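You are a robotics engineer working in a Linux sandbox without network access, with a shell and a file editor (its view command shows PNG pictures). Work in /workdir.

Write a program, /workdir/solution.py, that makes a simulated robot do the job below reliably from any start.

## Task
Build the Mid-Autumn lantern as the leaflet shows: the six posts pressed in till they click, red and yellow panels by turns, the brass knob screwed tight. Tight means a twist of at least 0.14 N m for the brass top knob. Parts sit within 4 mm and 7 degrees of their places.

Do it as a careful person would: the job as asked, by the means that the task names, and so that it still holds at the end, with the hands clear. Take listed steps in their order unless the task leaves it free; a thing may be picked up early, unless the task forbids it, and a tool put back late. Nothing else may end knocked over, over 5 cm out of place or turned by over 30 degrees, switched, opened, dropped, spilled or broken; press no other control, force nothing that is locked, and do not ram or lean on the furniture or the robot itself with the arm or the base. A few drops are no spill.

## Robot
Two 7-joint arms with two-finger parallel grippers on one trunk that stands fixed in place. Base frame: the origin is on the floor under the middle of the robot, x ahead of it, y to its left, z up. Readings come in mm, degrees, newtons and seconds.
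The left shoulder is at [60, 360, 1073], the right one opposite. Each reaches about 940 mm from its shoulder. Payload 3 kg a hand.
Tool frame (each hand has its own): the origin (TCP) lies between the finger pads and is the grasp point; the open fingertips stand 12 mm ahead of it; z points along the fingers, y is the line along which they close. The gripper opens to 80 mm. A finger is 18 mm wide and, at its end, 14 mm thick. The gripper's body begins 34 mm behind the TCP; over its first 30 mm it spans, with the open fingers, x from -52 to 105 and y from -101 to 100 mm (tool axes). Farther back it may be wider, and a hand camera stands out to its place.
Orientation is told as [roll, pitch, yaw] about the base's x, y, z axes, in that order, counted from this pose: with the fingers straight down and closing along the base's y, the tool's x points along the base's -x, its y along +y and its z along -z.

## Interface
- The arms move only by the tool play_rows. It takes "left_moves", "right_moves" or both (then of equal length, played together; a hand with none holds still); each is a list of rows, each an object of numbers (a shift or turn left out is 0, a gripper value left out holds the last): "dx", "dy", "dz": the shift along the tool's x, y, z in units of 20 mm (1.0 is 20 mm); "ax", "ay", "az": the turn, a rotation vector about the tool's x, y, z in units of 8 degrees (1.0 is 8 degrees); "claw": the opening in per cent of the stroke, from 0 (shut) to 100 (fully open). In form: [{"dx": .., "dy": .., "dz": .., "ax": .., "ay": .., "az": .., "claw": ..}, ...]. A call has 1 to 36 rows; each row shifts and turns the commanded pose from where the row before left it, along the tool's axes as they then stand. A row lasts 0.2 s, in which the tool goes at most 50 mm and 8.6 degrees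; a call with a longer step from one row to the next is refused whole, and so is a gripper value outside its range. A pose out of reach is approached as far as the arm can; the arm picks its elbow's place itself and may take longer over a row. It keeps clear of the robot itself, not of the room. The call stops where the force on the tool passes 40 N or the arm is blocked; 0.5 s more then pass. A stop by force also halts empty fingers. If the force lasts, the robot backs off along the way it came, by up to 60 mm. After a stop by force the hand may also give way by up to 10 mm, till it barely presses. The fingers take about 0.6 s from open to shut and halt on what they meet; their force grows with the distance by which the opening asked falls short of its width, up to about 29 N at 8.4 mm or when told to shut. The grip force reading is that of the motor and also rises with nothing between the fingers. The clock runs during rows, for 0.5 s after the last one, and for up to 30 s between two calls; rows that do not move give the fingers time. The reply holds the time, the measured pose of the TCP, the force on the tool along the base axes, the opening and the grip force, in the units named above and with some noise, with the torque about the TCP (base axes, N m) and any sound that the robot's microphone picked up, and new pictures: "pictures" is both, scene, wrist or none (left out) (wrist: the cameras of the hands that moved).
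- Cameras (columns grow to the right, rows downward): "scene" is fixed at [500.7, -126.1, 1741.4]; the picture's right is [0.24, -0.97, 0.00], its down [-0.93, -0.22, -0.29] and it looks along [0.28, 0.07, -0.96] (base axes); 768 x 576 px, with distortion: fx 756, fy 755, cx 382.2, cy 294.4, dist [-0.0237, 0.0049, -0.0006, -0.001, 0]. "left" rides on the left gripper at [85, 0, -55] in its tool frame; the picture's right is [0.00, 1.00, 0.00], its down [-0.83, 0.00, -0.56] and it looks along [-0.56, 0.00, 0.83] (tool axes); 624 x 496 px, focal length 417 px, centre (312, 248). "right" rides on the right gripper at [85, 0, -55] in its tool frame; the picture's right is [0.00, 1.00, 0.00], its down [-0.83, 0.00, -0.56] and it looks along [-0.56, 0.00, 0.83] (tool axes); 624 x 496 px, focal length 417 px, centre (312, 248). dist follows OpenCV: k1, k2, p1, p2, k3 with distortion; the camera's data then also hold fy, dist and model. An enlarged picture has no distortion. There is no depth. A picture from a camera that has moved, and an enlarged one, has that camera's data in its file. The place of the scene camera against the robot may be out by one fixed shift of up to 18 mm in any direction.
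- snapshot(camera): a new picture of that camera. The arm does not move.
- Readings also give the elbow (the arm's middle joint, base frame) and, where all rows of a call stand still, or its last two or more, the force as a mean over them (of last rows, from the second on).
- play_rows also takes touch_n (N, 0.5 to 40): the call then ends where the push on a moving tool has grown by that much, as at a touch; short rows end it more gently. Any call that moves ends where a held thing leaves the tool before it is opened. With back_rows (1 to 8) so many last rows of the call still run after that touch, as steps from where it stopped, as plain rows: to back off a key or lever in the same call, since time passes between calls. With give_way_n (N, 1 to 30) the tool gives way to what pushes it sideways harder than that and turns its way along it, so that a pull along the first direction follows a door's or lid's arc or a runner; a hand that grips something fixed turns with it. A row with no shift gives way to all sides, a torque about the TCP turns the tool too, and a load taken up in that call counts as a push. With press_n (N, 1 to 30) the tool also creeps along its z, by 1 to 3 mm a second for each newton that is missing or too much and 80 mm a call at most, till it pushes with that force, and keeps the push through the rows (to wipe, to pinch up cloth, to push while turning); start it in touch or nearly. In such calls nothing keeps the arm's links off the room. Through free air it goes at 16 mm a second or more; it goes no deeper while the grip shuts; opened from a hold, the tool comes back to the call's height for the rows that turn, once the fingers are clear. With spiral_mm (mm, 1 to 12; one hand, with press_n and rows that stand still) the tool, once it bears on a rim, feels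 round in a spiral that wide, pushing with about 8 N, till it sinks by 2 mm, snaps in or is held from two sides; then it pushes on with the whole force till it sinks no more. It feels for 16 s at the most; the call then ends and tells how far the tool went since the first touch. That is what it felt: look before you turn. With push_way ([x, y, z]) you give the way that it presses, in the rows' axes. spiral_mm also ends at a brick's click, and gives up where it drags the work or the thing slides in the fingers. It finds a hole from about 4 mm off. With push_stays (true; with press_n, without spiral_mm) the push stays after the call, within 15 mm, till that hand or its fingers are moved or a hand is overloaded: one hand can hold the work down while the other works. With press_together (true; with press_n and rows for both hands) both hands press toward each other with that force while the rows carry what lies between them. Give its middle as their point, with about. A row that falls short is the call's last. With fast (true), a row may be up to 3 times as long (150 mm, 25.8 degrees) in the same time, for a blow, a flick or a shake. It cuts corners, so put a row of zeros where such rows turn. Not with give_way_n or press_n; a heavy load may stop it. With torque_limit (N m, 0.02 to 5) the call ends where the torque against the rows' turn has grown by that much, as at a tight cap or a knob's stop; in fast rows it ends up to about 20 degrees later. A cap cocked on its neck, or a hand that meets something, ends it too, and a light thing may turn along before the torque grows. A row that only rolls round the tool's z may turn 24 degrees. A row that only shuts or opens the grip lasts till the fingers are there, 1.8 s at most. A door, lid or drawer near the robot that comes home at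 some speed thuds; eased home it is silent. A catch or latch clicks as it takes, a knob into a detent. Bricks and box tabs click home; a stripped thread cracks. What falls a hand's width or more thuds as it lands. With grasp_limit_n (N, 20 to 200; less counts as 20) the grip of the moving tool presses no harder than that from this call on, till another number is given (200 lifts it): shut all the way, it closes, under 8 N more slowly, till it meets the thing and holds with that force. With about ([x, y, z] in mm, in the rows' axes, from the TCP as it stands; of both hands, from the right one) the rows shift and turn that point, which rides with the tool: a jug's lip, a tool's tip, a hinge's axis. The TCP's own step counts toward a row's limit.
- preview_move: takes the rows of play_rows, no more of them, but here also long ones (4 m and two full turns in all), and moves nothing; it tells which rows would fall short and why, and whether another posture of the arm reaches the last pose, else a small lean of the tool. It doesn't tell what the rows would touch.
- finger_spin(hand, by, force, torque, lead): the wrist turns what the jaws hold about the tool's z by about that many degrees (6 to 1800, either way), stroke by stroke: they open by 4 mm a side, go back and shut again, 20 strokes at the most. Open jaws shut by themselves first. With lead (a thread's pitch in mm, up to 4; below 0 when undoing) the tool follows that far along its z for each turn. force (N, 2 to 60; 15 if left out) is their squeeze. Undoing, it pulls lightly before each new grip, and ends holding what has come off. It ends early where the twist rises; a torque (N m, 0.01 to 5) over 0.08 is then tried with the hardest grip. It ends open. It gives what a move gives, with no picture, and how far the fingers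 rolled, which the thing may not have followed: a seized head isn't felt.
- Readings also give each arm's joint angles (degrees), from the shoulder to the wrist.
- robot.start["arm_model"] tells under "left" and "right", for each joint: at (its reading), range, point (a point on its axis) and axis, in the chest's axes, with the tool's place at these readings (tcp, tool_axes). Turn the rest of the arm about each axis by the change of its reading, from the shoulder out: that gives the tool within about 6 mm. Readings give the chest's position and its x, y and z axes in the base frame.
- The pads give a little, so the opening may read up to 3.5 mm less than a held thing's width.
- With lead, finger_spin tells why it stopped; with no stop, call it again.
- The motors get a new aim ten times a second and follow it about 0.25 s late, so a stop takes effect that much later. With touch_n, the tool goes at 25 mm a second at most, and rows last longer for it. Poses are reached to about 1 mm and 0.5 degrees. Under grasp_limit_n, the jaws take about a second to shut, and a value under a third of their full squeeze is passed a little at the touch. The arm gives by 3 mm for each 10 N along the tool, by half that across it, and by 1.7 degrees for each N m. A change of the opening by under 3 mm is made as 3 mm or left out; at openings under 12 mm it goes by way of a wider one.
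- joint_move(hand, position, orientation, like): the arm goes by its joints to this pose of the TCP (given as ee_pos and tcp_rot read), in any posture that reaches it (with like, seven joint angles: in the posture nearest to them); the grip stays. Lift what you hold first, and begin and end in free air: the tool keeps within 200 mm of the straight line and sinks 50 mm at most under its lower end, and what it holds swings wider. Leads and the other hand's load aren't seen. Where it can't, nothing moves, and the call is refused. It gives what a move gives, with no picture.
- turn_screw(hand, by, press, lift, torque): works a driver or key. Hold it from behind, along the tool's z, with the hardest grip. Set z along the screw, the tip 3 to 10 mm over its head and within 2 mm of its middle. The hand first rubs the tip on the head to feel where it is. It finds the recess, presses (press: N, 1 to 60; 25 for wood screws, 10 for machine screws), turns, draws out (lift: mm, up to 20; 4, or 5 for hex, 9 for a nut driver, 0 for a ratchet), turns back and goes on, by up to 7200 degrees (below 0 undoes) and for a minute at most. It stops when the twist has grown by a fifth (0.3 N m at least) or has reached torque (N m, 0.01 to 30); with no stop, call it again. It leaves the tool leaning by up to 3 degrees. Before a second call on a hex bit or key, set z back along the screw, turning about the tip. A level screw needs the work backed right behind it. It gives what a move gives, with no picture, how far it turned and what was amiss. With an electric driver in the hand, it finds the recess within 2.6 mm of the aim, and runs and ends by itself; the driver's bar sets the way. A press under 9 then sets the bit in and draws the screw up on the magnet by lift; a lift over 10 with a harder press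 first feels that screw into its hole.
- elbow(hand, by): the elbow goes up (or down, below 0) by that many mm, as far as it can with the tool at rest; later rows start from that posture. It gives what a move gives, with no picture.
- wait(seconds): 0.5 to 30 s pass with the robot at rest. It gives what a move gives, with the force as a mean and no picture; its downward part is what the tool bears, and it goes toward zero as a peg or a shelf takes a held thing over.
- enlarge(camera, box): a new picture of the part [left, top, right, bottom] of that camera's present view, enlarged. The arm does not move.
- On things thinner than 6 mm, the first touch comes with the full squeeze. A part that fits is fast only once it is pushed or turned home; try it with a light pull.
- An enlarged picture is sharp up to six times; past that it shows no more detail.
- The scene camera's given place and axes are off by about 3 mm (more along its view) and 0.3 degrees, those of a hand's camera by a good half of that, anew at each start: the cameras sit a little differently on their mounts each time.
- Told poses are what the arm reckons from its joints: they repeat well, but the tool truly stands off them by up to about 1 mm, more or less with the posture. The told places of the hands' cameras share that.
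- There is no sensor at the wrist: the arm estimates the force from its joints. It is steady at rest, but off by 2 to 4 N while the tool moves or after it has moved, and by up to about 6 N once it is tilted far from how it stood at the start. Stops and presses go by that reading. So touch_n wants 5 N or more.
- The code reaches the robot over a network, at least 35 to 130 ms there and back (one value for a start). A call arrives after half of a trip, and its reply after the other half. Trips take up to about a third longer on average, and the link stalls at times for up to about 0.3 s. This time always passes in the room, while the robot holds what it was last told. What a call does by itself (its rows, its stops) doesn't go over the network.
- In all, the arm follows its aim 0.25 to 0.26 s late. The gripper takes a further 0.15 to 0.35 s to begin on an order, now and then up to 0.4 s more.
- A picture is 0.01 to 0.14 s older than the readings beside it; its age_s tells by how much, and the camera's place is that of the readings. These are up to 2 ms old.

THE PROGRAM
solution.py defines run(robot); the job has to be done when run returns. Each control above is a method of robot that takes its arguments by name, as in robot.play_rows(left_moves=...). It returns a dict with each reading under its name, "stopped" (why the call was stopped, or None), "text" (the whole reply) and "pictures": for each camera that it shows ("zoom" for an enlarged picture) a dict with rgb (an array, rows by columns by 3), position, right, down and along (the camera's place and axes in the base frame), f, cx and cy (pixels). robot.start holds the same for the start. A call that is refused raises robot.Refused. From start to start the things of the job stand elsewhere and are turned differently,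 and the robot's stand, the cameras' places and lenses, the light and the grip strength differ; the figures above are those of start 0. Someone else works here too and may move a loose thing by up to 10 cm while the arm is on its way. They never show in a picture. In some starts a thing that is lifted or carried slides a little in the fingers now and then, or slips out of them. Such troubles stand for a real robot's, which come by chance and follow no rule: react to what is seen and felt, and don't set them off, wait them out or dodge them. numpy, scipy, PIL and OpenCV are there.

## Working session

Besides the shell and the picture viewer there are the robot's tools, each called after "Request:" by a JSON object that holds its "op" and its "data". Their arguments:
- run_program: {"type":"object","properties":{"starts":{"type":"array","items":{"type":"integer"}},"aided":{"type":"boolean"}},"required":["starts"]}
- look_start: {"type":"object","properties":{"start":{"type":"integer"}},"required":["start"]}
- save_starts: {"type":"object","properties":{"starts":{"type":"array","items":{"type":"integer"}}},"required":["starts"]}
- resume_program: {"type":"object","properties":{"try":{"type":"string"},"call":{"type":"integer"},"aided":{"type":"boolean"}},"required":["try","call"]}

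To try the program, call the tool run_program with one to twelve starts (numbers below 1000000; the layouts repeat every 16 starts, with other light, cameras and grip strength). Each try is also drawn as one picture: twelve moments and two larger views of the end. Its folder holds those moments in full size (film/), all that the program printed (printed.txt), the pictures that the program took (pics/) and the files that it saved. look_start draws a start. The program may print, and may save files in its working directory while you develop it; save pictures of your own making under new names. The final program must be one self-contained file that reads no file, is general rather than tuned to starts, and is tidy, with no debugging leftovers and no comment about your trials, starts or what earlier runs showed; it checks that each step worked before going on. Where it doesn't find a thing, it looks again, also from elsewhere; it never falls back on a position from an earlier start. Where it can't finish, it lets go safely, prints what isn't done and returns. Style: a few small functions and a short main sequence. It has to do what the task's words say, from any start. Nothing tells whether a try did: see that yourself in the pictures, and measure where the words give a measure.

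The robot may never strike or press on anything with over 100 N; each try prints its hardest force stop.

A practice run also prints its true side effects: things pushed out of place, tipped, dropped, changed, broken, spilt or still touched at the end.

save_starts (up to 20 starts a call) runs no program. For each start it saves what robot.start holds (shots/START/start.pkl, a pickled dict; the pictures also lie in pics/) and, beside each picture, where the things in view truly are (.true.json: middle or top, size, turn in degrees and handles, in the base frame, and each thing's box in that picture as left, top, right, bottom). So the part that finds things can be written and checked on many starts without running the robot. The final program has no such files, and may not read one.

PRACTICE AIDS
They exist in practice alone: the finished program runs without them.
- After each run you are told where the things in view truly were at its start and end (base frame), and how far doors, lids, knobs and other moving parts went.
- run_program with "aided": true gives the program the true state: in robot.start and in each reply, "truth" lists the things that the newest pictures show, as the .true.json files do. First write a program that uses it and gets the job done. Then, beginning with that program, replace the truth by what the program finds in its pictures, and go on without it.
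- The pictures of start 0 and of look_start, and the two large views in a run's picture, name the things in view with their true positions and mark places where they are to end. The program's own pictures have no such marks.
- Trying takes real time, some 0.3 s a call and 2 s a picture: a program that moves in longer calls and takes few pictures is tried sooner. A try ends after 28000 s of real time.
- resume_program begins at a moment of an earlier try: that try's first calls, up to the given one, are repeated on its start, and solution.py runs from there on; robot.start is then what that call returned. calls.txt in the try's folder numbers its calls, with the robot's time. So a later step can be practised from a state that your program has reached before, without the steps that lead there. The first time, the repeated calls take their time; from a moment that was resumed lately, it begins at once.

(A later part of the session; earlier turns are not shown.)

View /workdir/tmp/m.png

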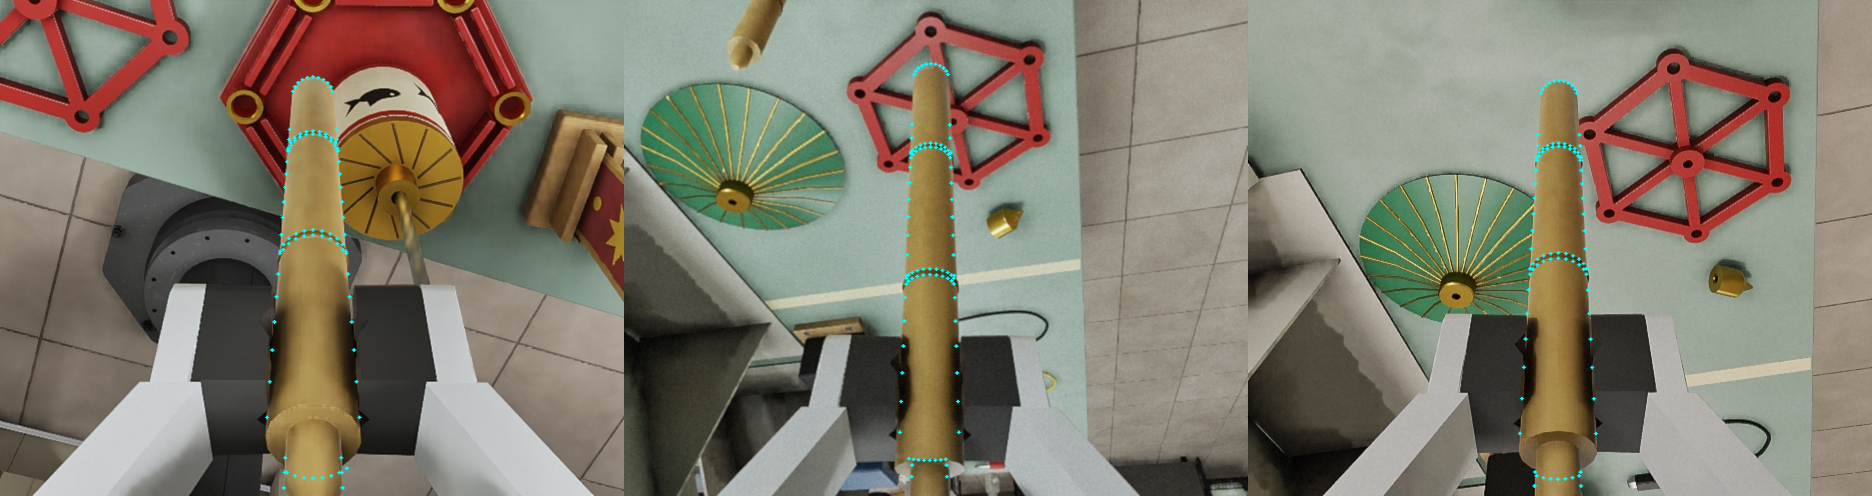

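```bash
cd /workdir && ls && wc -l src/* dev/* && cat src/a_*.py src/b_*.py src/c_*.py
```

```text
dev
pics
runs
shots
solution.py
src
start0
tmp
   68 src/a_geometry.py
  177 src/b_vision.py
  107 src/c_parts.py
  182 src/d_hand.py
  133 src/e_bench.py
  128 src/f_carry.py
   77 src/f_room.py
   87 src/g_lantern.py
   19 src/z_main.py
    5 dev/build.py
   13 dev/data.py
   49 dev/dry.py
    3 dev/dryall.sh
   42 dev/e1.py
   27 dev/e2.py
   38 dev/e3.py
   61 dev/e4.py
    8 dev/e5.py
   22 dev/findall.py
   43 dev/hooks.py
   53 dev/lib0.py
   37 dev/load.py
   61 dev/meas.py
   11 dev/mont.py
    6 dev/pics.py
    7 dev/showsurv.py
   10 dev/views.py
    5 dev/x1.py
   48 dev/x10.py
   15 dev/x11.py
   22 dev/x2.py
   36 dev/x3.py
   25 dev/x4.py
   15 dev/x5.py
    7 dev/x6.py
    6 dev/x7.py
   16 dev/x8.py
   11 dev/x9.py
 1680 total
"""Builds the Mid-Autumn lantern: candle, drum, posts, panels, frame, roof, knob.

Lengths are in mm and angles in degrees. The place of a thing is a 4x4 matrix whose origin
is the middle of its foot. A pose of a hand is (x, y, z, yaw, pitch).
"""
import itertools
from collections import namedtuple

import cv2
import numpy as np
from numpy.linalg import inv, norm
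from scipy.optimize import least_squares
from scipy.spatial import KDTree
from scipy.spatial.transform import Rotation

TABLE, TABLE_EDGE = 720.0, 540.0  # height of its top, and x of its front
SIXTHS = range(0, 360, 60)


class Trouble(Exception):
    """A step did not work."""


class NoWay(Trouble):
    """There is no room or reach for a move; nothing has been touched."""


# ---------------------------------------------------------------- geometry

def place(x=0.0, y=0.0, z=0.0, yaw=0.0, pitch=0.0, roll=0.0):
    matrix = np.eye(4)
    matrix[:3, :3] = Rotation.from_euler("xyz", [roll, pitch, yaw], degrees=True).as_matrix()
    matrix[:3, 3] = x, y, z
    return matrix


def tool(pose):
    return place(*pose) @ np.diag([-1.0, 1.0, -1.0, 1.0])


def apply(matrix, points):
    return np.asarray(points, float) @ matrix[:3, :3].T + matrix[:3, 3]


def heading(vector):
    return np.degrees(np.arctan2(vector[1], vector[0]))


def wrap(angle, period=360):
    return (angle + period / 2) % period - period / 2


def polar(radius, angle, z=0.0):
    angle = np.radians(angle)
    return np.stack(np.broadcast_arrays(radius * np.cos(angle), radius * np.sin(angle), z), -1)


def ring(radius, z, count=12, start=0):
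    return polar(radius, start + np.arange(count) * 360 / count, z)


def grid(xs, ys, zs):
    return np.array(list(itertools.product(*map(np.atleast_1d, (xs, ys, zs)))), float)


def unit(vectors):
    return vectors / (norm(vectors, axis=-1, keepdims=True) + 1e-9)


# ---------------------------------------------------------------- pictures

class View:
    """A picture, with the means to tell where a point shows in it and what colour is there."""

    def __init__(self, picture, white, mount):
        self.told_eye = np.array(picture["position"], float)
        self.told_axes = np.array([picture["right"], picture["down"], picture["along"]], float)
        self.f, self.centre = picture["f"], np.array([picture["cx"], picture["cy"]]) - 0.5
        self.rgb = cv2.GaussianBlur((picture["rgb"] + np.float32(8)) / np.float32(white), (0, 0), 0.9)
        self.size = np.array(self.rgb.shape[1::-1])
        self.correct(mount)
        r, g, b = np.log(self.rgb).transpose(2, 0, 1)
        above = lambda value, limit, blur: np.clip((value - limit) / blur + 0.5, 0, 1)
        self.colours = {
            "red": above(r - g + 0.9 * np.minimum(b - g, 0), 0.13, 0.08),
            "green": above(g - r, 0.13, 0.1),
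            "gold": above(g - b, 0.25, 0.12) * above(r - g, 0.05, 0.08),
            "white": above(g, 0.08, 0.1) * above(r - g, 0.045, 0.04) * above(b - g, -0.25, 0.1),
        }
        self.colours["brass"] = np.maximum(self.colours["gold"], self.colours["white"])  # it may gleam
        self.colours["bare"] = above(-np.hypot(r - g, b - g), -0.13, 0.06) * (1 - self.colours["white"])

    def correct(self, mount):
        self.eye = self.told_eye + mount[:3] @ self.told_axes
        self.axes = Rotation.from_rotvec(mount[3:], degrees=True).as_matrix() @ self.told_axes

    def pixels(self, points):
        local = (points - self.eye) @ self.axes.T
        return self.centre + self.f * local[..., :2] / np.maximum(local[..., 2:], 1)

    def shows(self, pixels):
        return ((pixels >= 1) & (pixels <= self.size - 2)).all(-1)

    def colour(self, name, points):
        """How much each point has the named colour; NaN where it is out of sight or behind the open fingers."""
        pixels = self.pixels(points)
        across, down = np.moveaxis((pixels - self.centre) / self.f, -1, 0)
        u, v = np.moveaxis(np.clip(pixels + 0.5, 0, self.size - 1).astype(int), -1, 0)
        return np.where(self.shows(pixels) & ((down < 0.27) | (abs(across) < 0.36)), self.colours[name][v, u], np.nan)


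def table_colour(picture):
    pixels = picture["rgb"][100:350].reshape(-1, 3) + 8.0
    white = np.median(pixels, 0)
    for limit in (0.2, 0.1, 0.07):
        white = np.median(pixels[np.ptp(np.log(pixels / white), axis=1) < limit], 0)
    return white


def likeness(views, marks, spots):
    """For each spot (x, y, yaw): how well the marks (colour, weight, points) match, up to 1."""
    cos, sin = np.cos(np.radians(spots[:, 2:])), np.sin(np.radians(spots[:, 2:]))
    score = 0
    for colour, weight, (x, y, z) in [(c, w, p.T) for c, w, p in marks]:
        points = np.stack(np.broadcast_arrays(
            spots[:, :1] + cos * x - sin * y, spots[:, 1:2] + sin * x + cos * y, TABLE + z), -1)
        found = np.hstack([view.colour(colour, points) for view in views])
        match = np.nansum(found if weight > 0 else 1 - found, 1)
        score += abs(weight) * match / np.maximum(np.isfinite(found).sum(1), 0.9 * len(x))
    return score / sum(abs(weight) for _, weight, _ in marks)


def search(views, marks, period, area):
    """The place on the table where the marks match best, and how well they do."""
    spots = grid(np.arange(*area[0], 5), np.arange(*area[1], 5), 0)
    seed = likeness(views, marks[:1], spots)
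    spots = spots[np.argsort(-seed)[:1 + (seed > 0.7 * seed.max()).sum()]]
    spots = (spots[:, None] + grid(0, 0, np.arange(0, period, 6))).reshape(-1, 3)
    for step in (2.5, 1.2, 0.6, 0):
        scores = np.hstack([likeness(views, marks, spots[i:i + 4000]) for i in range(0, len(spots), 4000)])
        best = spots[np.argsort(-scores)[:30]]
        around = (-step, 0, step)
        spots = (best[:, None] + grid(around, around, around if period > 6 else 0)).reshape(-1, 3)
    return place(*best[0, :2], TABLE, best[0, 2]), scores.max()


# An edge is a row of: point (3), direction (3), radius, tone (3), facing (3).
# Seen from the camera the thing lies to the left of the direction and is stronger in the tone.
# With a radius the point lies on an axis, and the edge is the outline of a rod round it.
# An edge with a facing shows only from that side.

def edges(points, directions, tone, radius=0.0, facing=(0, 0, 0)):
    rows = np.zeros((len(points), 13))
    rows[:, :3], rows[:, 3:6], rows[:, 6], rows[:, 7:10], rows[:, 10:] = points, directions, radius, tone, facing
    return rows


def circle(radius, z, tone, count=32, middle=(0, 0, 0), side=0):
    """A rim seen from above; with side 1 only its near half, with -1 only its far half."""
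    facing = side * ring(1, 0, count)
    return edges(ring(radius, z, count) + middle, ring(1, 0, count, 90), tone, facing=facing)


def line(start, end, tone, count=12, radius=0.0):
    return edges(np.linspace(start, end, count), unit(np.subtract(end, start)), tone, radius)


def rod(radius, low, high, tone, count=12):
    ends = (0, 0, low), (0, 0, high)
    return np.vstack([line(*ends, tone, count, radius), line(*ends[::-1], tone, count, radius)])


def outline(view, model, at):
    """The pixels of a model's edges, the way out of the thing there, and pixels per mm."""
    points, along = apply(at, model[:, :3]), model[:, 3:6] @ at[:3, :3].T
    sight = points - view.eye
    points = points + model[:, 6:7] * unit(np.cross(sight, along))
    pixels = view.pixels(points)
    tangent = unit(view.pixels(points + 0.01 * along) - pixels)
    shown = view.shows(pixels) & ((unit(sight) * (model[:, 10:] @ at[:3, :3].T)).sum(1) <= 0)
    return pixels, tangent[:, ::-1] * (-1, 1), shown * view.f / np.maximum(sight @ view.axes[2], 1)


def tones(view, pixels, weights):
    u, v = np.moveaxis(pixels, -1, 0).astype("f4")
    return (cv2.remap(view.rgb, u, v, cv2.INTER_LINEAR, borderMode=cv2.BORDER_REPLICATE) * weights).sum(2)


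def trace(view, model, at, window):
    """Looks for each edge within the window (mm). Gives pixel, normal, mm per pixel (0: not seen) and if in view."""
    pixels, normals, scale = outline(view, model, at)
    reach = np.maximum(window * scale, 2)[:, None]
    stride = np.ceil(reach / 9)
    steps = np.arange(-11, 12) * stride
    profile = tones(view, pixels[:, None] + normals[:, None] * steps[..., None], model[:, None, 7:10])
    drop, steps = profile[:, :-2] - profile[:, 2:], steps[:, 1:-1]
    peak = np.argmax(np.where(abs(steps) <= reach, drop * np.exp(-0.5 * (steps / reach) ** 2), -9), 1)
    a, b, c = (drop[np.arange(len(peak)), peak + i] for i in (-1, 0, 1))
    offset = stride[:, 0] * (peak - 10 + np.clip(0.5 * (a - c) / (a - 2 * b + c - 1e-9), -0.5, 0.5))
    seen = (b > 0.9 * np.maximum(a, c)) & (b > 0.035) & (scale > 0)
    return pixels + normals * offset[:, None], normals, seen / np.maximum(scale, 1e-9), scale > 0


def shifted(view, model, at, reach):
    """The place within reach (mm) along the thing's x and y where its edges show best."""
    pixels, normals, scale = outline(view, model, at)
    slopes = [outline(view, model, at @ place(*step))[0] - pixels for step in ((1, 0), (0, 1))]
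    shifts = grid(np.arange(-reach, reach, 0.35), np.arange(-reach, reach, 0.35), 0)
    pixels = pixels + np.tensordot(shifts[:, :2], slopes, 1)
    span = normals * np.maximum(0.3 * scale, 1.5)[:, None]
    drop = tones(view, pixels - span, model[:, 7:10]) - tones(view, pixels + span, model[:, 7:10])
    return at @ place(*shifts[np.argmax((np.clip(drop, -0.03, 0.12) * (scale > 0)).sum(1))])


def fit(views, model, at, play, window=4.0, mount=None):
    """Fits a model's edges to the pictures.

    play tells how far the thing may be from its given place: along and about its own x, y, z.
    With mount, the camera's mounting is fitted too. Gives the place and the share of edges that agree.
    """
    play = np.r_[play, np.zeros(6) if mount is None else (2, 2, 2, 0.5, 0.5, 0.5)]
    free = play > 0

    def unpack(x):
        full = np.zeros(12)
        full[free] = x * play[free]
        if mount is not None:
            mount[:] = full[6:]
            for view in views:
                view.correct(mount)
        return at @ place(*full[:3], *full[5:2:-1])

    def gaps(x):
        now = unpack(x)
        return np.concatenate([((outline(view, model, now)[0] - found) * normals).sum(1) * scale
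                               for view, (found, normals, scale, _) in zip(views, traces)])

    x = np.zeros(free.sum())
    for width in window * np.array([1, 0.7, 0.45, 0.25, 0.15]) + 0.2:
        traces = [trace(view, model, unpack(x), width) for view in views]
        soft = lambda gap: width / 4 * np.sign(gap) * np.sqrt(np.log1p((4 * gap / width) ** 2))
        x = least_squares(lambda x: np.r_[soft(gaps(x)), 0.15 * x], x, diff_step=1e-4, x_scale=1 / play[free]).x
    seen, shown = (np.concatenate([t[i] for t in traces]) for i in (2, 3))
    agree = (seen > 0) & (abs(gaps(x)) < 0.25 + 0.5 * seen)
    return unpack(x), agree.sum() / max(shown.sum(), 0.4 * len(shown))

# ---------------------------------------------------------------- what the parts look like

POST_SEATS = np.arange(-2.5, 3) * 42
PANEL_SEATS = np.arange(-2.5, 3) * 38

# name: (period of its yaw, [(colour, weight, points)]); a weight below 0 means "not this colour".
# The first mark holds at any yaw.
MARKS = {
    "base": (60, [("red", 1, np.vstack([ring(20, 17, 3), ring(42, 17)])),
                  ("brass", 1, np.vstack([ring(8, 0, 6) + c for c in ring(68, 29, 6)])),
                  ("red", -1, np.vstack([ring(100, 8, 6), ring(86, 8, 6, 30)]))]),
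    "frame": (60, [("red", 0.3, ring(8, 14, 6)),
                   ("red", 2, np.vstack([ring(r, 7, 6) for r in (25, 45, 60)] + [ring(59, 7, 6, 30)])),
                   ("bare", 1, np.vstack([ring(38, 4, 6, 30), ring(76, 4, 6, 30)]))]),
    "roof": (1, [("green", 2, np.vstack([ring(73, 5, 17), ring(50, 16, 17)])),
                 ("brass", 0.5, ring(8, 42, 6)), ("green", -1, ring(86, 3, 17))]),
    "drum": (1, [("brass", 1.5, np.vstack([ring(13, 67, 7), ring(23, 67, 11)])),
                 ("brass", -1, ring(33, 67)), ("bare", -0.5, ring(18, 5, 6)), ("bare", 0.5, ring(42, 0))]),
    "candle": (1, [("white", 1, np.vstack([ring(6, 84, 6), ring(15, 14, 7)])),
                   ("white", -0.5, grid(0, 0, (30, 38, 46, 54, 62, 84, 84))),
                   ("bare", -2, np.vstack([ring(15, 14), ring(6, 84, 6)])), ("bare", 1, ring(28, 7))]),
    "knob": (1, [("gold", 1, np.vstack([ring(0, 11, 1), ring(6, 11, 6)])), ("bare", 1, ring(25, 8, 16))]),
    "post rack": (180, [("gold", 0.5, ring(16, 12, 6)),
                        ("gold", 1, grid((0, -17, 17), np.arange(-3, 4) * 40, 12)),
                        ("gold", 2, grid(0, POST_SEATS, (60, 90, 115, 128))),
                        ("gold", -2, grid(0, np.arange(-3, 4) * 42, (100, 125))),
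                        ("gold", -1, grid((-30, 30), np.arange(-3, 4) * 45, 6))]),
    "panel rack": (180, [("bare", -0.5, ring(25, 12, 8)),
                         ("gold", 2, grid((-31, 31), np.arange(-3, 4) * 36, 12)),
                         ("bare", -1, grid((-20, 20), PANEL_SEATS, (60, 100))),
                         ("gold", 1, grid((-20, 0, 20), PANEL_SEATS, 121)),
                         ("bare", 1, grid((-41, 41), np.arange(-3, 4) * 36, 6)),
                         ("bare", 1, grid((-25, 0, 25), (-121, 121), 6))]),
}

LIGHT, DARK = np.array([0.4, 0.4, 0.2]), np.array([-0.4, -0.4, -0.2])
WARM, RED, BRASS = np.array([1.5, 0, -1.5]), np.array([1.5, -1.5, 0]), np.array([0, 1.0, 0])


def turned(model, at):
    rows = model.copy()
    rows[:, :3] = apply(at, model[:, :3])
    rows[:, 3:6], rows[:, 10:] = model[:, 3:6] @ at[:3, :3].T, model[:, 10:] @ at[:3, :3].T
    return rows


def six(model):
    return np.vstack([turned(model, place(yaw=angle)) for angle in SIXTHS])


def joint(x):
    """The dark line across a panel's top bar."""
    return np.vstack([line((x - 0.3, -1.3, 115.5), (x - 0.3, 1.3, 115.5), LIGHT, 6),
                      line((x + 0.3, 1.3, 115.5), (x + 0.3, -1.3, 115.5), LIGHT, 6)])


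EDGES = {
    "base": six(circle(9.3, 29, BRASS, 20, (68, 0, 0))),
    "frame": np.vstack([six(np.vstack([circle(4, 8, -RED - LIGHT, 12, (68, 0, 0)),
                                       line((62, 20.5, 8), (48.8, 43.4, 8), RED, 8)])),
                        circle(3.2, 14, DARK, 24)]),
    "roof": np.vstack([circle(79, 3, -RED, 53), circle(3.2, 42, DARK, 20)]),
    "drum": np.vstack([circle(27, 67, LIGHT, 40), circle(3.05, 79, DARK)]),
    "candle": np.vstack([circle(9, 84, LIGHT), circle(3.05, 84, DARK), circle(19, 14, LIGHT, side=1)]),
    "knob": np.vstack([rod(11, 2, 18, WARM, 8), circle(11, 0.5, WARM, side=1), rod(3.3, 27, 27.2, WARM, 2), rod(1.8, 29.5, 29.7, WARM, 2)]),
    "post": np.vstack([rod(6, 25, 116, WARM, 16), rod(3.4, 122, 126, WARM, 3)] + [
        circle(6, node + edge, LIGHT * edge, 24, side=1) for node in (40, 82) for edge in (-0.8, 0.8)]),
    "panel": np.vstack([line((-22, -2, 115), (22, -2, 115), LIGHT, 8), line((22, 2, 115), (-22, 2, 115), LIGHT, 8),
                        joint(-20), joint(20)]),
    "held panel": np.vstack([line((-23.5, -2, 2), (-23.5, -2, 112), LIGHT, 16), line((-23.5, 2, 112), (-23.5, 2, 2), LIGHT, 16),
                             line((-24, 1.3, 0.5), (-24, -1.3, 0.5), LIGHT, 10), joint(-20)]),
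}

# ---------------------------------------------------------------- the room that the parts take

def tube(radius, low, high):
    count = max(4, int(radius * 1.3))
    return np.vstack([ring(radius, z, count) for z in np.linspace(low, high, 2 + int((high - low) / 5))])


def slab(x, y, low, high):
    spread = lambda a, b: np.linspace(a, b, 2 + int((b - a) / 7))
    return grid(spread(-x, x), spread(-y, y), spread(low, high))


BULK = {
    "base": np.vstack([tube(2.5, 17, 204), tube(77, 5, 29), ring(83, 17, 6), ring(45, 17, 30)]),
    "candle": np.vstack([tube(19, 0, 14), tube(9, 14, 84)]),
    "drum": np.vstack([tube(27, 0, 67), ring(17, 67, 20), tube(8, 67, 79)]),
    "frame": np.vstack([ring(77, 8, 6), tube(11, 14, 14)] + [ring(r, 8, 6) for r in range(16, 75, 5)] + [ring(66, 8, 60)]),
    "roof": np.vstack([ring(r, 3 + (79 - r) * 0.42, int(r * 1.2)) for r in range(79, 15, -7)] + [tube(13, 29, 42)]),
    "knob": np.vstack([tube(11, 0, 19), tube(3, 24, 32)]),
    "post": np.vstack([tube(6, 0, 120), tube(3.4, 123, 126), ring(1.2, 131, 4)]),
    "panel": slab(24, 2, 0, 116),
    "post rack": np.vstack([slab(22, 127, 12, 12), slab(10, 115, 28, 28)]),
    "panel rack": np.vstack([slab(35, 114, 12, 12), slab(28, 105, 32, 32)]),
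}
LYING = place(-9.5, 0, 11, pitch=90)  # the knob on its side, seen from the table under its middle
BULK["lying knob"] = apply(LYING, BULK["knob"])
MARKS["lying knob"] = (360, [("bare", -1, ring(5, 11, 6)),
                             ("bare", -1, grid((-8, 0, 8), (-9.5, 9.5), 11)), ("bare", -1, grid((13, 16, 19), 0, 11)),
                             ("bare", 1, grid((-7, 0, 7), (-13, 13), 11)), ("bare", 1, grid(-12.5, (-8, 0, 8), 11)),
                             ("bare", 1, np.vstack([grid(14, (-9.5, 9.5), 11), grid(19, (-6, 6), 11), grid(25, 0, 11)]))])

MARKS["standing knob"] = (1, [("bare", -1, ring(5, 11, 6)), ("bare", -2, ring(9.5, 19, 16)), ("bare", 2, ring(13, 19, 16)),
                              ("bare", 1, ring(18, 11))])
```

```bash
cd /workdir && cat src/d_*.py src/e_*.py
```

```text
# ---------------------------------------------------------------- the hands

CLEAR = 945.0  # nothing in the workplace is as tall as this


def hand_boxes(opening):
    """The hand as boxes (low corner, high corner) in the tool frame; the finger pads come first."""
    gap = opening / 2
    fingers = [((-9, gap, -7), (9, gap + 14, 12)), ((-10, gap + 1, -20), (10, gap + 20, -7)),
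               ((-11, gap + 1, -34), (11, gap + 26, -20))]
    mirrored = [((a[0], -b[1], a[2]), (b[0], -a[1], b[2])) for a, b in fingers]
    return np.array(fingers + mirrored + [
        ((-20, -101, -107), (20, 101, -34)), ((-52, -15, -88), (-20, 15, -45)),
        ((72, -15, -80), (100, 15, -46)), ((20, -15, -92), (90, 15, -70)),
        ((-44, -44, -260), (44, 44, -107))], float)


class Hand:
    def __init__(self, robot, side):
        self.robot, self.side, self.state = robot, side, robot.start
        self.sign = 1 if side == "left" else -1
        self.shoulder = np.array([60.0, 360.0 * self.sign, 1073.0])
        self.white, self.mount, self.heard = None, np.zeros(6), ""
        self.pose = np.zeros(5)
        self.resync()

    def read(self, name):
        return self.state[f"{self.side}_{name}"]

    def measured(self):
        return tool([*self.read("ee_pos"), *self.read("tcp_rot")[::-1]])

    def mid_yaw(self, point):
        """The yaw at which the last joint is in the middle of its range."""
        return heading(point - self.shoulder) - 45 * self.sign

    def pose_of(self, matrix, afresh=False):
        """The pose with the yaw nearest to the present one, or, afresh, to the middle of the range."""
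        near = self.mid_yaw(matrix[:3, 3]) if afresh else self.pose[3]
        yaw = near + wrap(heading(matrix[:3, 1]) - 90 - near)
        pitch = np.degrees(np.arctan2(-matrix[:3, 2] @ polar(1, yaw), -matrix[2, 2]))
        return np.r_[matrix[:3, 3], yaw, pitch]

    def ease(self, pose):
        """Roughly how far (mm) a pose lies within the arm's reach."""
        wrist = apply(tool(pose), (0, 0, -207)) - self.shoulder
        axis = tool(pose)[:3, 2]
        along = wrist @ axis
        stretch = np.hypot(along, norm(wrist - along * axis) - 88)
        return min(705 - stretch, 3 * (150 + min(abs(pose[4]), 30) * 1.3 - abs(pose[3] - self.mid_yaw(pose[:3]))))

    def rows(self, poses, pace, turn=7):
        rows, aim, last = [], self.aim, self.pose
        for goal in poses:
            change = np.subtract(goal, last)
            count = np.ceil(max(norm(change[:3]) / pace, norm(change[3:]) / turn))
            for pose in np.linspace(last, goal, int(count) + 1)[1:]:
                step, aim = inv(aim) @ tool(pose), tool(pose)
                values = np.r_[step[:3, 3] / 20, Rotation.from_matrix(step[:3, :3]).as_rotvec(degrees=True) / 8]
                rows.append(dict(zip(("dx", "dy", "dz", "ax", "ay", "az"), values.tolist())))
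            last = goal
        return rows

    def reaches(self, pose, hang):
        reply = self.robot.preview_move(**{self.side + "_moves": self.rows(self.route(pose, hang), 150, 30) + [{}]})
        return "fall short" not in reply["text"]

    def play(self, rows, **options):
        for first in range(0, len(rows), 36):
            self.state = self.robot.play_rows(**{self.side + "_moves": rows[first:first + 36]}, **options)
            self.heard += str(self.state.get("heard", ""))
            if self.state["stopped"]:
                break
        return self.state["stopped"]

    def resync(self):
        self.aim = self.measured()
        self.pose = self.pose_of(self.aim)

    def slide(self, *poses, pace=40, **options):
        """Moves through the poses in straight lines. Gives the reason if it was stopped."""
        start, goal = self.pose, np.array(poses[-1], float)
        stopped = self.play(self.rows(poses, pace) + [{}] * 2, **options)
        if stopped:
            way = goal[:3] - start[:3]
            goal = start + (goal - start) * ((self.measured()[:3, 3] - start[:3]) @ way) / max(way @ way, 1e-6)
        self.pose, self.aim = goal, tool(goal)
        off = inv(self.aim) @ self.measured() - np.eye(4)
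        if norm(off[:, 3]) > 2.0 or abs(off[:3, :3]).max() > 0.011:
            self.resync()
        return stopped

    def push(self, depth):
        """Aims so much lower, whether or not the tool can follow."""
        goal = raised(self.pose, -depth)
        if self.play(self.rows([goal], 3) + [{}] * 2):
            self.resync()
            raise Trouble(f"the {self.side} hand pushed too hard")
        self.pose, self.aim = goal, tool(goal)

    def lower(self, pose, pace=5):
        """Goes down to the pose by feel; a touch counts if it comes twice. Gives how far short it stopped."""
        for _ in range(2):
            if not self.slide(pose, pace=pace, touch_n=6):
                break
        return self.measured()[2, 3] - pose[2]

    def move(self, *poses, **options):
        """Moves through free air, and makes sure that the last pose is reached."""
        for path in (poses, poses[-1:], poses[-1:]):
            stopped = self.slide(*path, **options)
            gap = norm(self.pose - poses[-1])
            if stopped or gap > 10:
                raise Trouble(f"the {self.side} arm did not get there: {stopped or 'out of reach'}")
            if gap == 0:
                break

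    def route(self, pose, hang):
        """The way over the top of everything; a long turn is made upright and well within reach."""
        start, end = at_height(self.pose, CLEAR + hang), at_height(pose, CLEAR + hang)
        swing = abs(end[3] - start[3]) > 70 and max(abs(start[4]), abs(end[4])) > 20
        if not swing and min(map(self.ease, np.linspace(start, end, 9))) >= min(self.ease(start), self.ease(end), 10) - 1:
            return start, end, pose
        return start, self.relaxed(start), self.relaxed(end), end, pose

    def relaxed(self, pose):
        out, middle = pose[:2] - self.shoulder[:2], self.mid_yaw(pose[:3])
        return np.r_[pose[:2] + unit(out) * min(0, 700 - norm(out)), pose[2], np.clip(pose[3], middle - 135, middle + 135), 0]

    def travel(self, pose, hang=10):
        self.move(*self.route(np.array(pose, float), hang))

    def resting(self):
        return self.pose[1] * self.sign > 440 and self.pose[0] < 490

    def rest(self):
        self.travel([480, 450 * self.sign, 1080, 0, 0])

    def fingers(self):
        """Points all over the fingers."""
        boxes = hand_boxes(self.read("gripper_width"))[:6]
        return apply(self.measured(), np.vstack([grid(*np.linspace(low, high, 5).T) for low, high in boxes]))

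    def grip(self, *openings):
        self.play([row for opening in openings for row in ({"claw": opening / 0.8}, {}, {})])
        return self.read("gripper_width")

    def snapshot(self):
        picture = self.robot.snapshot(camera=self.side)["pictures"][self.side]
        if self.white is None:
            self.white = table_colour(picture)
        self.lens = picture["f"], np.array([picture["cx"], picture["cy"]]), np.array(picture["rgb"].shape[1::-1])
        return View(picture, self.white, self.mount)

    def close_up(self, points, margin=12):
        """An enlarged picture that holds the points."""
        f, centre, size = self.lens
        local = apply(inv(self.measured() @ CAMERA), points)
        pixels = centre + f * local[:, :2] / local[:, 2:]
        half = max((np.ptp(pixels, axis=0) / 2 + margin * f / local[:, 2].mean()) / size) * size
        half = np.clip(half, size / 12, size / 2)
        middle = np.clip((pixels.min(0) + pixels.max(0)) / 2, half, size - half)
        box = np.r_[middle - half, middle + half].round().astype(int).tolist()
        return View(self.robot.enlarge(camera=self.side, box=box)["pictures"]["zoom"], self.white, self.mount)


CAMERA = place(85, 0, -55, pitch=-34.2) @ place(yaw=90)


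def at_height(pose, least):
    return np.r_[pose[:2], max(pose[2], least), pose[3:]]


def raised(pose, by):
    return pose + np.array([0, 0, by, 0, 0])


def watching(point, distance, yaw, pitch):
    """The pose from which the hand's camera looks straight at a point."""
    return np.r_[point - apply(tool([0, 0, 0, yaw, pitch]) @ CAMERA, (0, 0, distance)), yaw, pitch]


# ---------------------------------------------------------------- the workplace

WHOLE_TABLE = (545, 900), (-540, 500)
ON_TABLE = 5, 5, 0, 0, 0, 3  # how far a thing may be off, along and about its x, y, z
IN_HAND = 3, 1, 1.5, 0.5, 3, 0.5


def kind(name):
    return name.rstrip("0123456789 ")


class Bench:
    """The hands, and each thing with its place on what carries it: the table, a hand or another thing."""

    def __init__(self, robot):
        self.left, self.right = self.hands = Hand(robot, "left"), Hand(robot, "right")
        self.things, self.fence = {}, np.zeros((0, 3))

    def origin(self, carrier):
        if carrier is None:
            return np.eye(4)
        return getattr(self, carrier).measured() if carrier in ("left", "right") else self.where(carrier)

    def where(self, name):
        carrier, at = self.things[name]
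        return self.origin(carrier) @ at

    def note(self, name, at, carrier=None):
        self.things[name] = carrier, inv(self.origin(carrier)) @ at

    def cloud(self, *without):
        """Points all over the things, but for the named ones and what they carry."""
        names = [name for name, (carrier, _) in self.things.items() if name not in without and carrier not in without]
        return np.vstack([self.fence] + [apply(self.where(name), BULK[kind(name)]) for name in names])

    def use(self, hand):
        """Gets the other hand out of the way."""
        other = self.left if hand is self.right else self.right
        if not other.resting():
            other.rest()
        return hand

    def overview(self, hand, y):
        self.use(hand).travel([600, y, 1085, 0, 10])
        hand.grip(80)
        return hand.snapshot()

    def survey(self):
        return [self.overview(hand, y) for hand, y in
                ((self.right, -330), (self.right, -90), (self.left, 50), (self.left, 290))]


def unhidden(model, at, eye, cloud):
    """The edges that no point of the cloud hides from the eye."""
    sight, cloud = apply(at, model[:, :3]) - eye, cloud - eye
    along = unit(sight) @ cloud.T
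    hides = ((cloud ** 2).sum(1) - along ** 2 < 10) & (along < norm(sight, axis=1)[:, None] - 8)
    return model[~hides.any(1)]


def measure(bench, hand, name):
    """Fits a thing in a close-up from where the hand stands. Gives its place and the share that agrees."""
    held = bench.things[name][0] == hand.side
    model = EDGES.get("held " * held + kind(name), EDGES[kind(name)])
    view = hand.close_up(apply(bench.where(name), model[:, :3]), 9 + model[:, 6].max())
    at, others = bench.where(name), [apply(bench.where(other), BULK[kind(other)]) for other in bench.things if other != name]
    model = unhidden(model, at, view.eye, np.vstack(others + [hand.fingers()]))
    model = model[outline(view, model, at)[2] > 0]
    if len(model) < 15:
        return at, 0.0
    play = np.array(IN_HAND if held else ON_TABLE) * (1, 1, 1, *[name != "drum"] * 3)  # its lean does not show
    return fit([view], model, shifted(view, model, at, 6 if held else 9), play, 3)


def find_all(bench):
    views = bench.survey()
    for name in ("base", "frame", "roof", "drum", "candle", "post rack", "panel rack"):
        period, marks = MARKS[name]
        at, score = search(views, marks, period, WHOLE_TABLE)
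        bench.note(name, at)
        print(name, at[:2, 3], score)
    at, score = max((search([v], MARKS["knob"][1], 1, WHOLE_TABLE) for v in views), key=lambda r: r[1])
    bench.note("lying knob", at)
    faces = [apply(bench.where("panel rack"), grid(range(-14, 15, 4), y, range(100, 118, 4))) for y in PANEL_SEATS]
    redness = [np.nanmean([view.colour("red", face) for view in views]) for face in faces]
    for i, seat in enumerate(np.argsort(redness)[::-1]):  # panels 0 to 2 are the red ones
        bench.things[f"panel {i}"] = "panel rack", place(0, PANEL_SEATS[seat], 12)
        bench.things[f"post {i}"] = "post rack", place(0, POST_SEATS[i], 12)
    cloud, middle = bench.cloud(), bench.where("base")[1, 3]
    back, right, left = cloud[:, 0].max() + 12, min(cloud[:, 1].min() - 30, middle - 430), max(cloud[:, 1].max() + 30, middle + 450)
    bench.fence = np.vstack([grid(back, np.arange(right, left, 12), np.arange(TABLE, 1000, 12)),
                             grid(np.arange(TABLE_EDGE, back, 12), (right, left), np.arange(TABLE, TABLE + 90, 12))])


def calibrate(bench, hand, name):
    """Finds how the camera sits on the hand, from pictures of a thing taken all round."""
    at, views, mount = bench.where(name), [], np.zeros(6)
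    outward = heading(at[:3, 3] - bench.use(hand).shoulder)
    for turn, pitch, distance, aside in ((10, 0, 380, 125), (10, 0, 380, -125), (-160, 30, 360, 125), (-160, 30, 360, -125)):
        yaw = outward + turn * hand.sign
        hand.travel(watching(at[:3, 3] + polar(aside, yaw + 90), distance, yaw, pitch))
        views.append(hand.close_up(apply(at, ring(80, 15))))
    at, _ = fit(views, EDGES[name], at, (9, 9, 0, 0, 0, 4), 7)
    at, agree = fit(views, EDGES[name], at, (3, 3, 0.5, 0, 0, 2), 4, mount)
    print(hand.side, "mount", mount.round(2), agree, at[:3, 3].round(2), heading(at[:, 0]))
    hand.mount = mount
    bench.note(name, at)


def around(at, reach):
    return [(max(c - reach, low), min(c + reach, high)) for c, (low, high) in zip(at[:2, 3], WHOLE_TABLE)]


def knob_name(bench):
    return "knob" if "knob" in bench.things else "lying knob"


def find_knob(bench):
    """Looks straight down on the knob to see if it stands or which way it points."""
    at = bench.where(knob_name(bench))
    hand = bench.left if at[1, 3] > -120 else bench.right
    bench.use(hand).travel(watching(at[:3, 3], 340, heading(at[:3, 3] - hand.shoulder) + 180 * -hand.sign, 34))
    view = hand.close_up(apply(at, ring(40, 11)))
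    found = {name: search([view], *MARKS[form][::-1], around(at, 25))
             for name, form in (("knob", "standing knob"), ("lying knob", "lying knob"))}
    name = max(found, key=lambda name: found[name][1])
    at, score = found[name]
    print(name, at[:2, 3], heading(at[:, 0]), [f[1] for f in found.values()])
    if score < 0.9:
        raise Trouble("the knob is not where it was")
    del bench.things[knob_name(bench)]
    bench.note(name, at)
```

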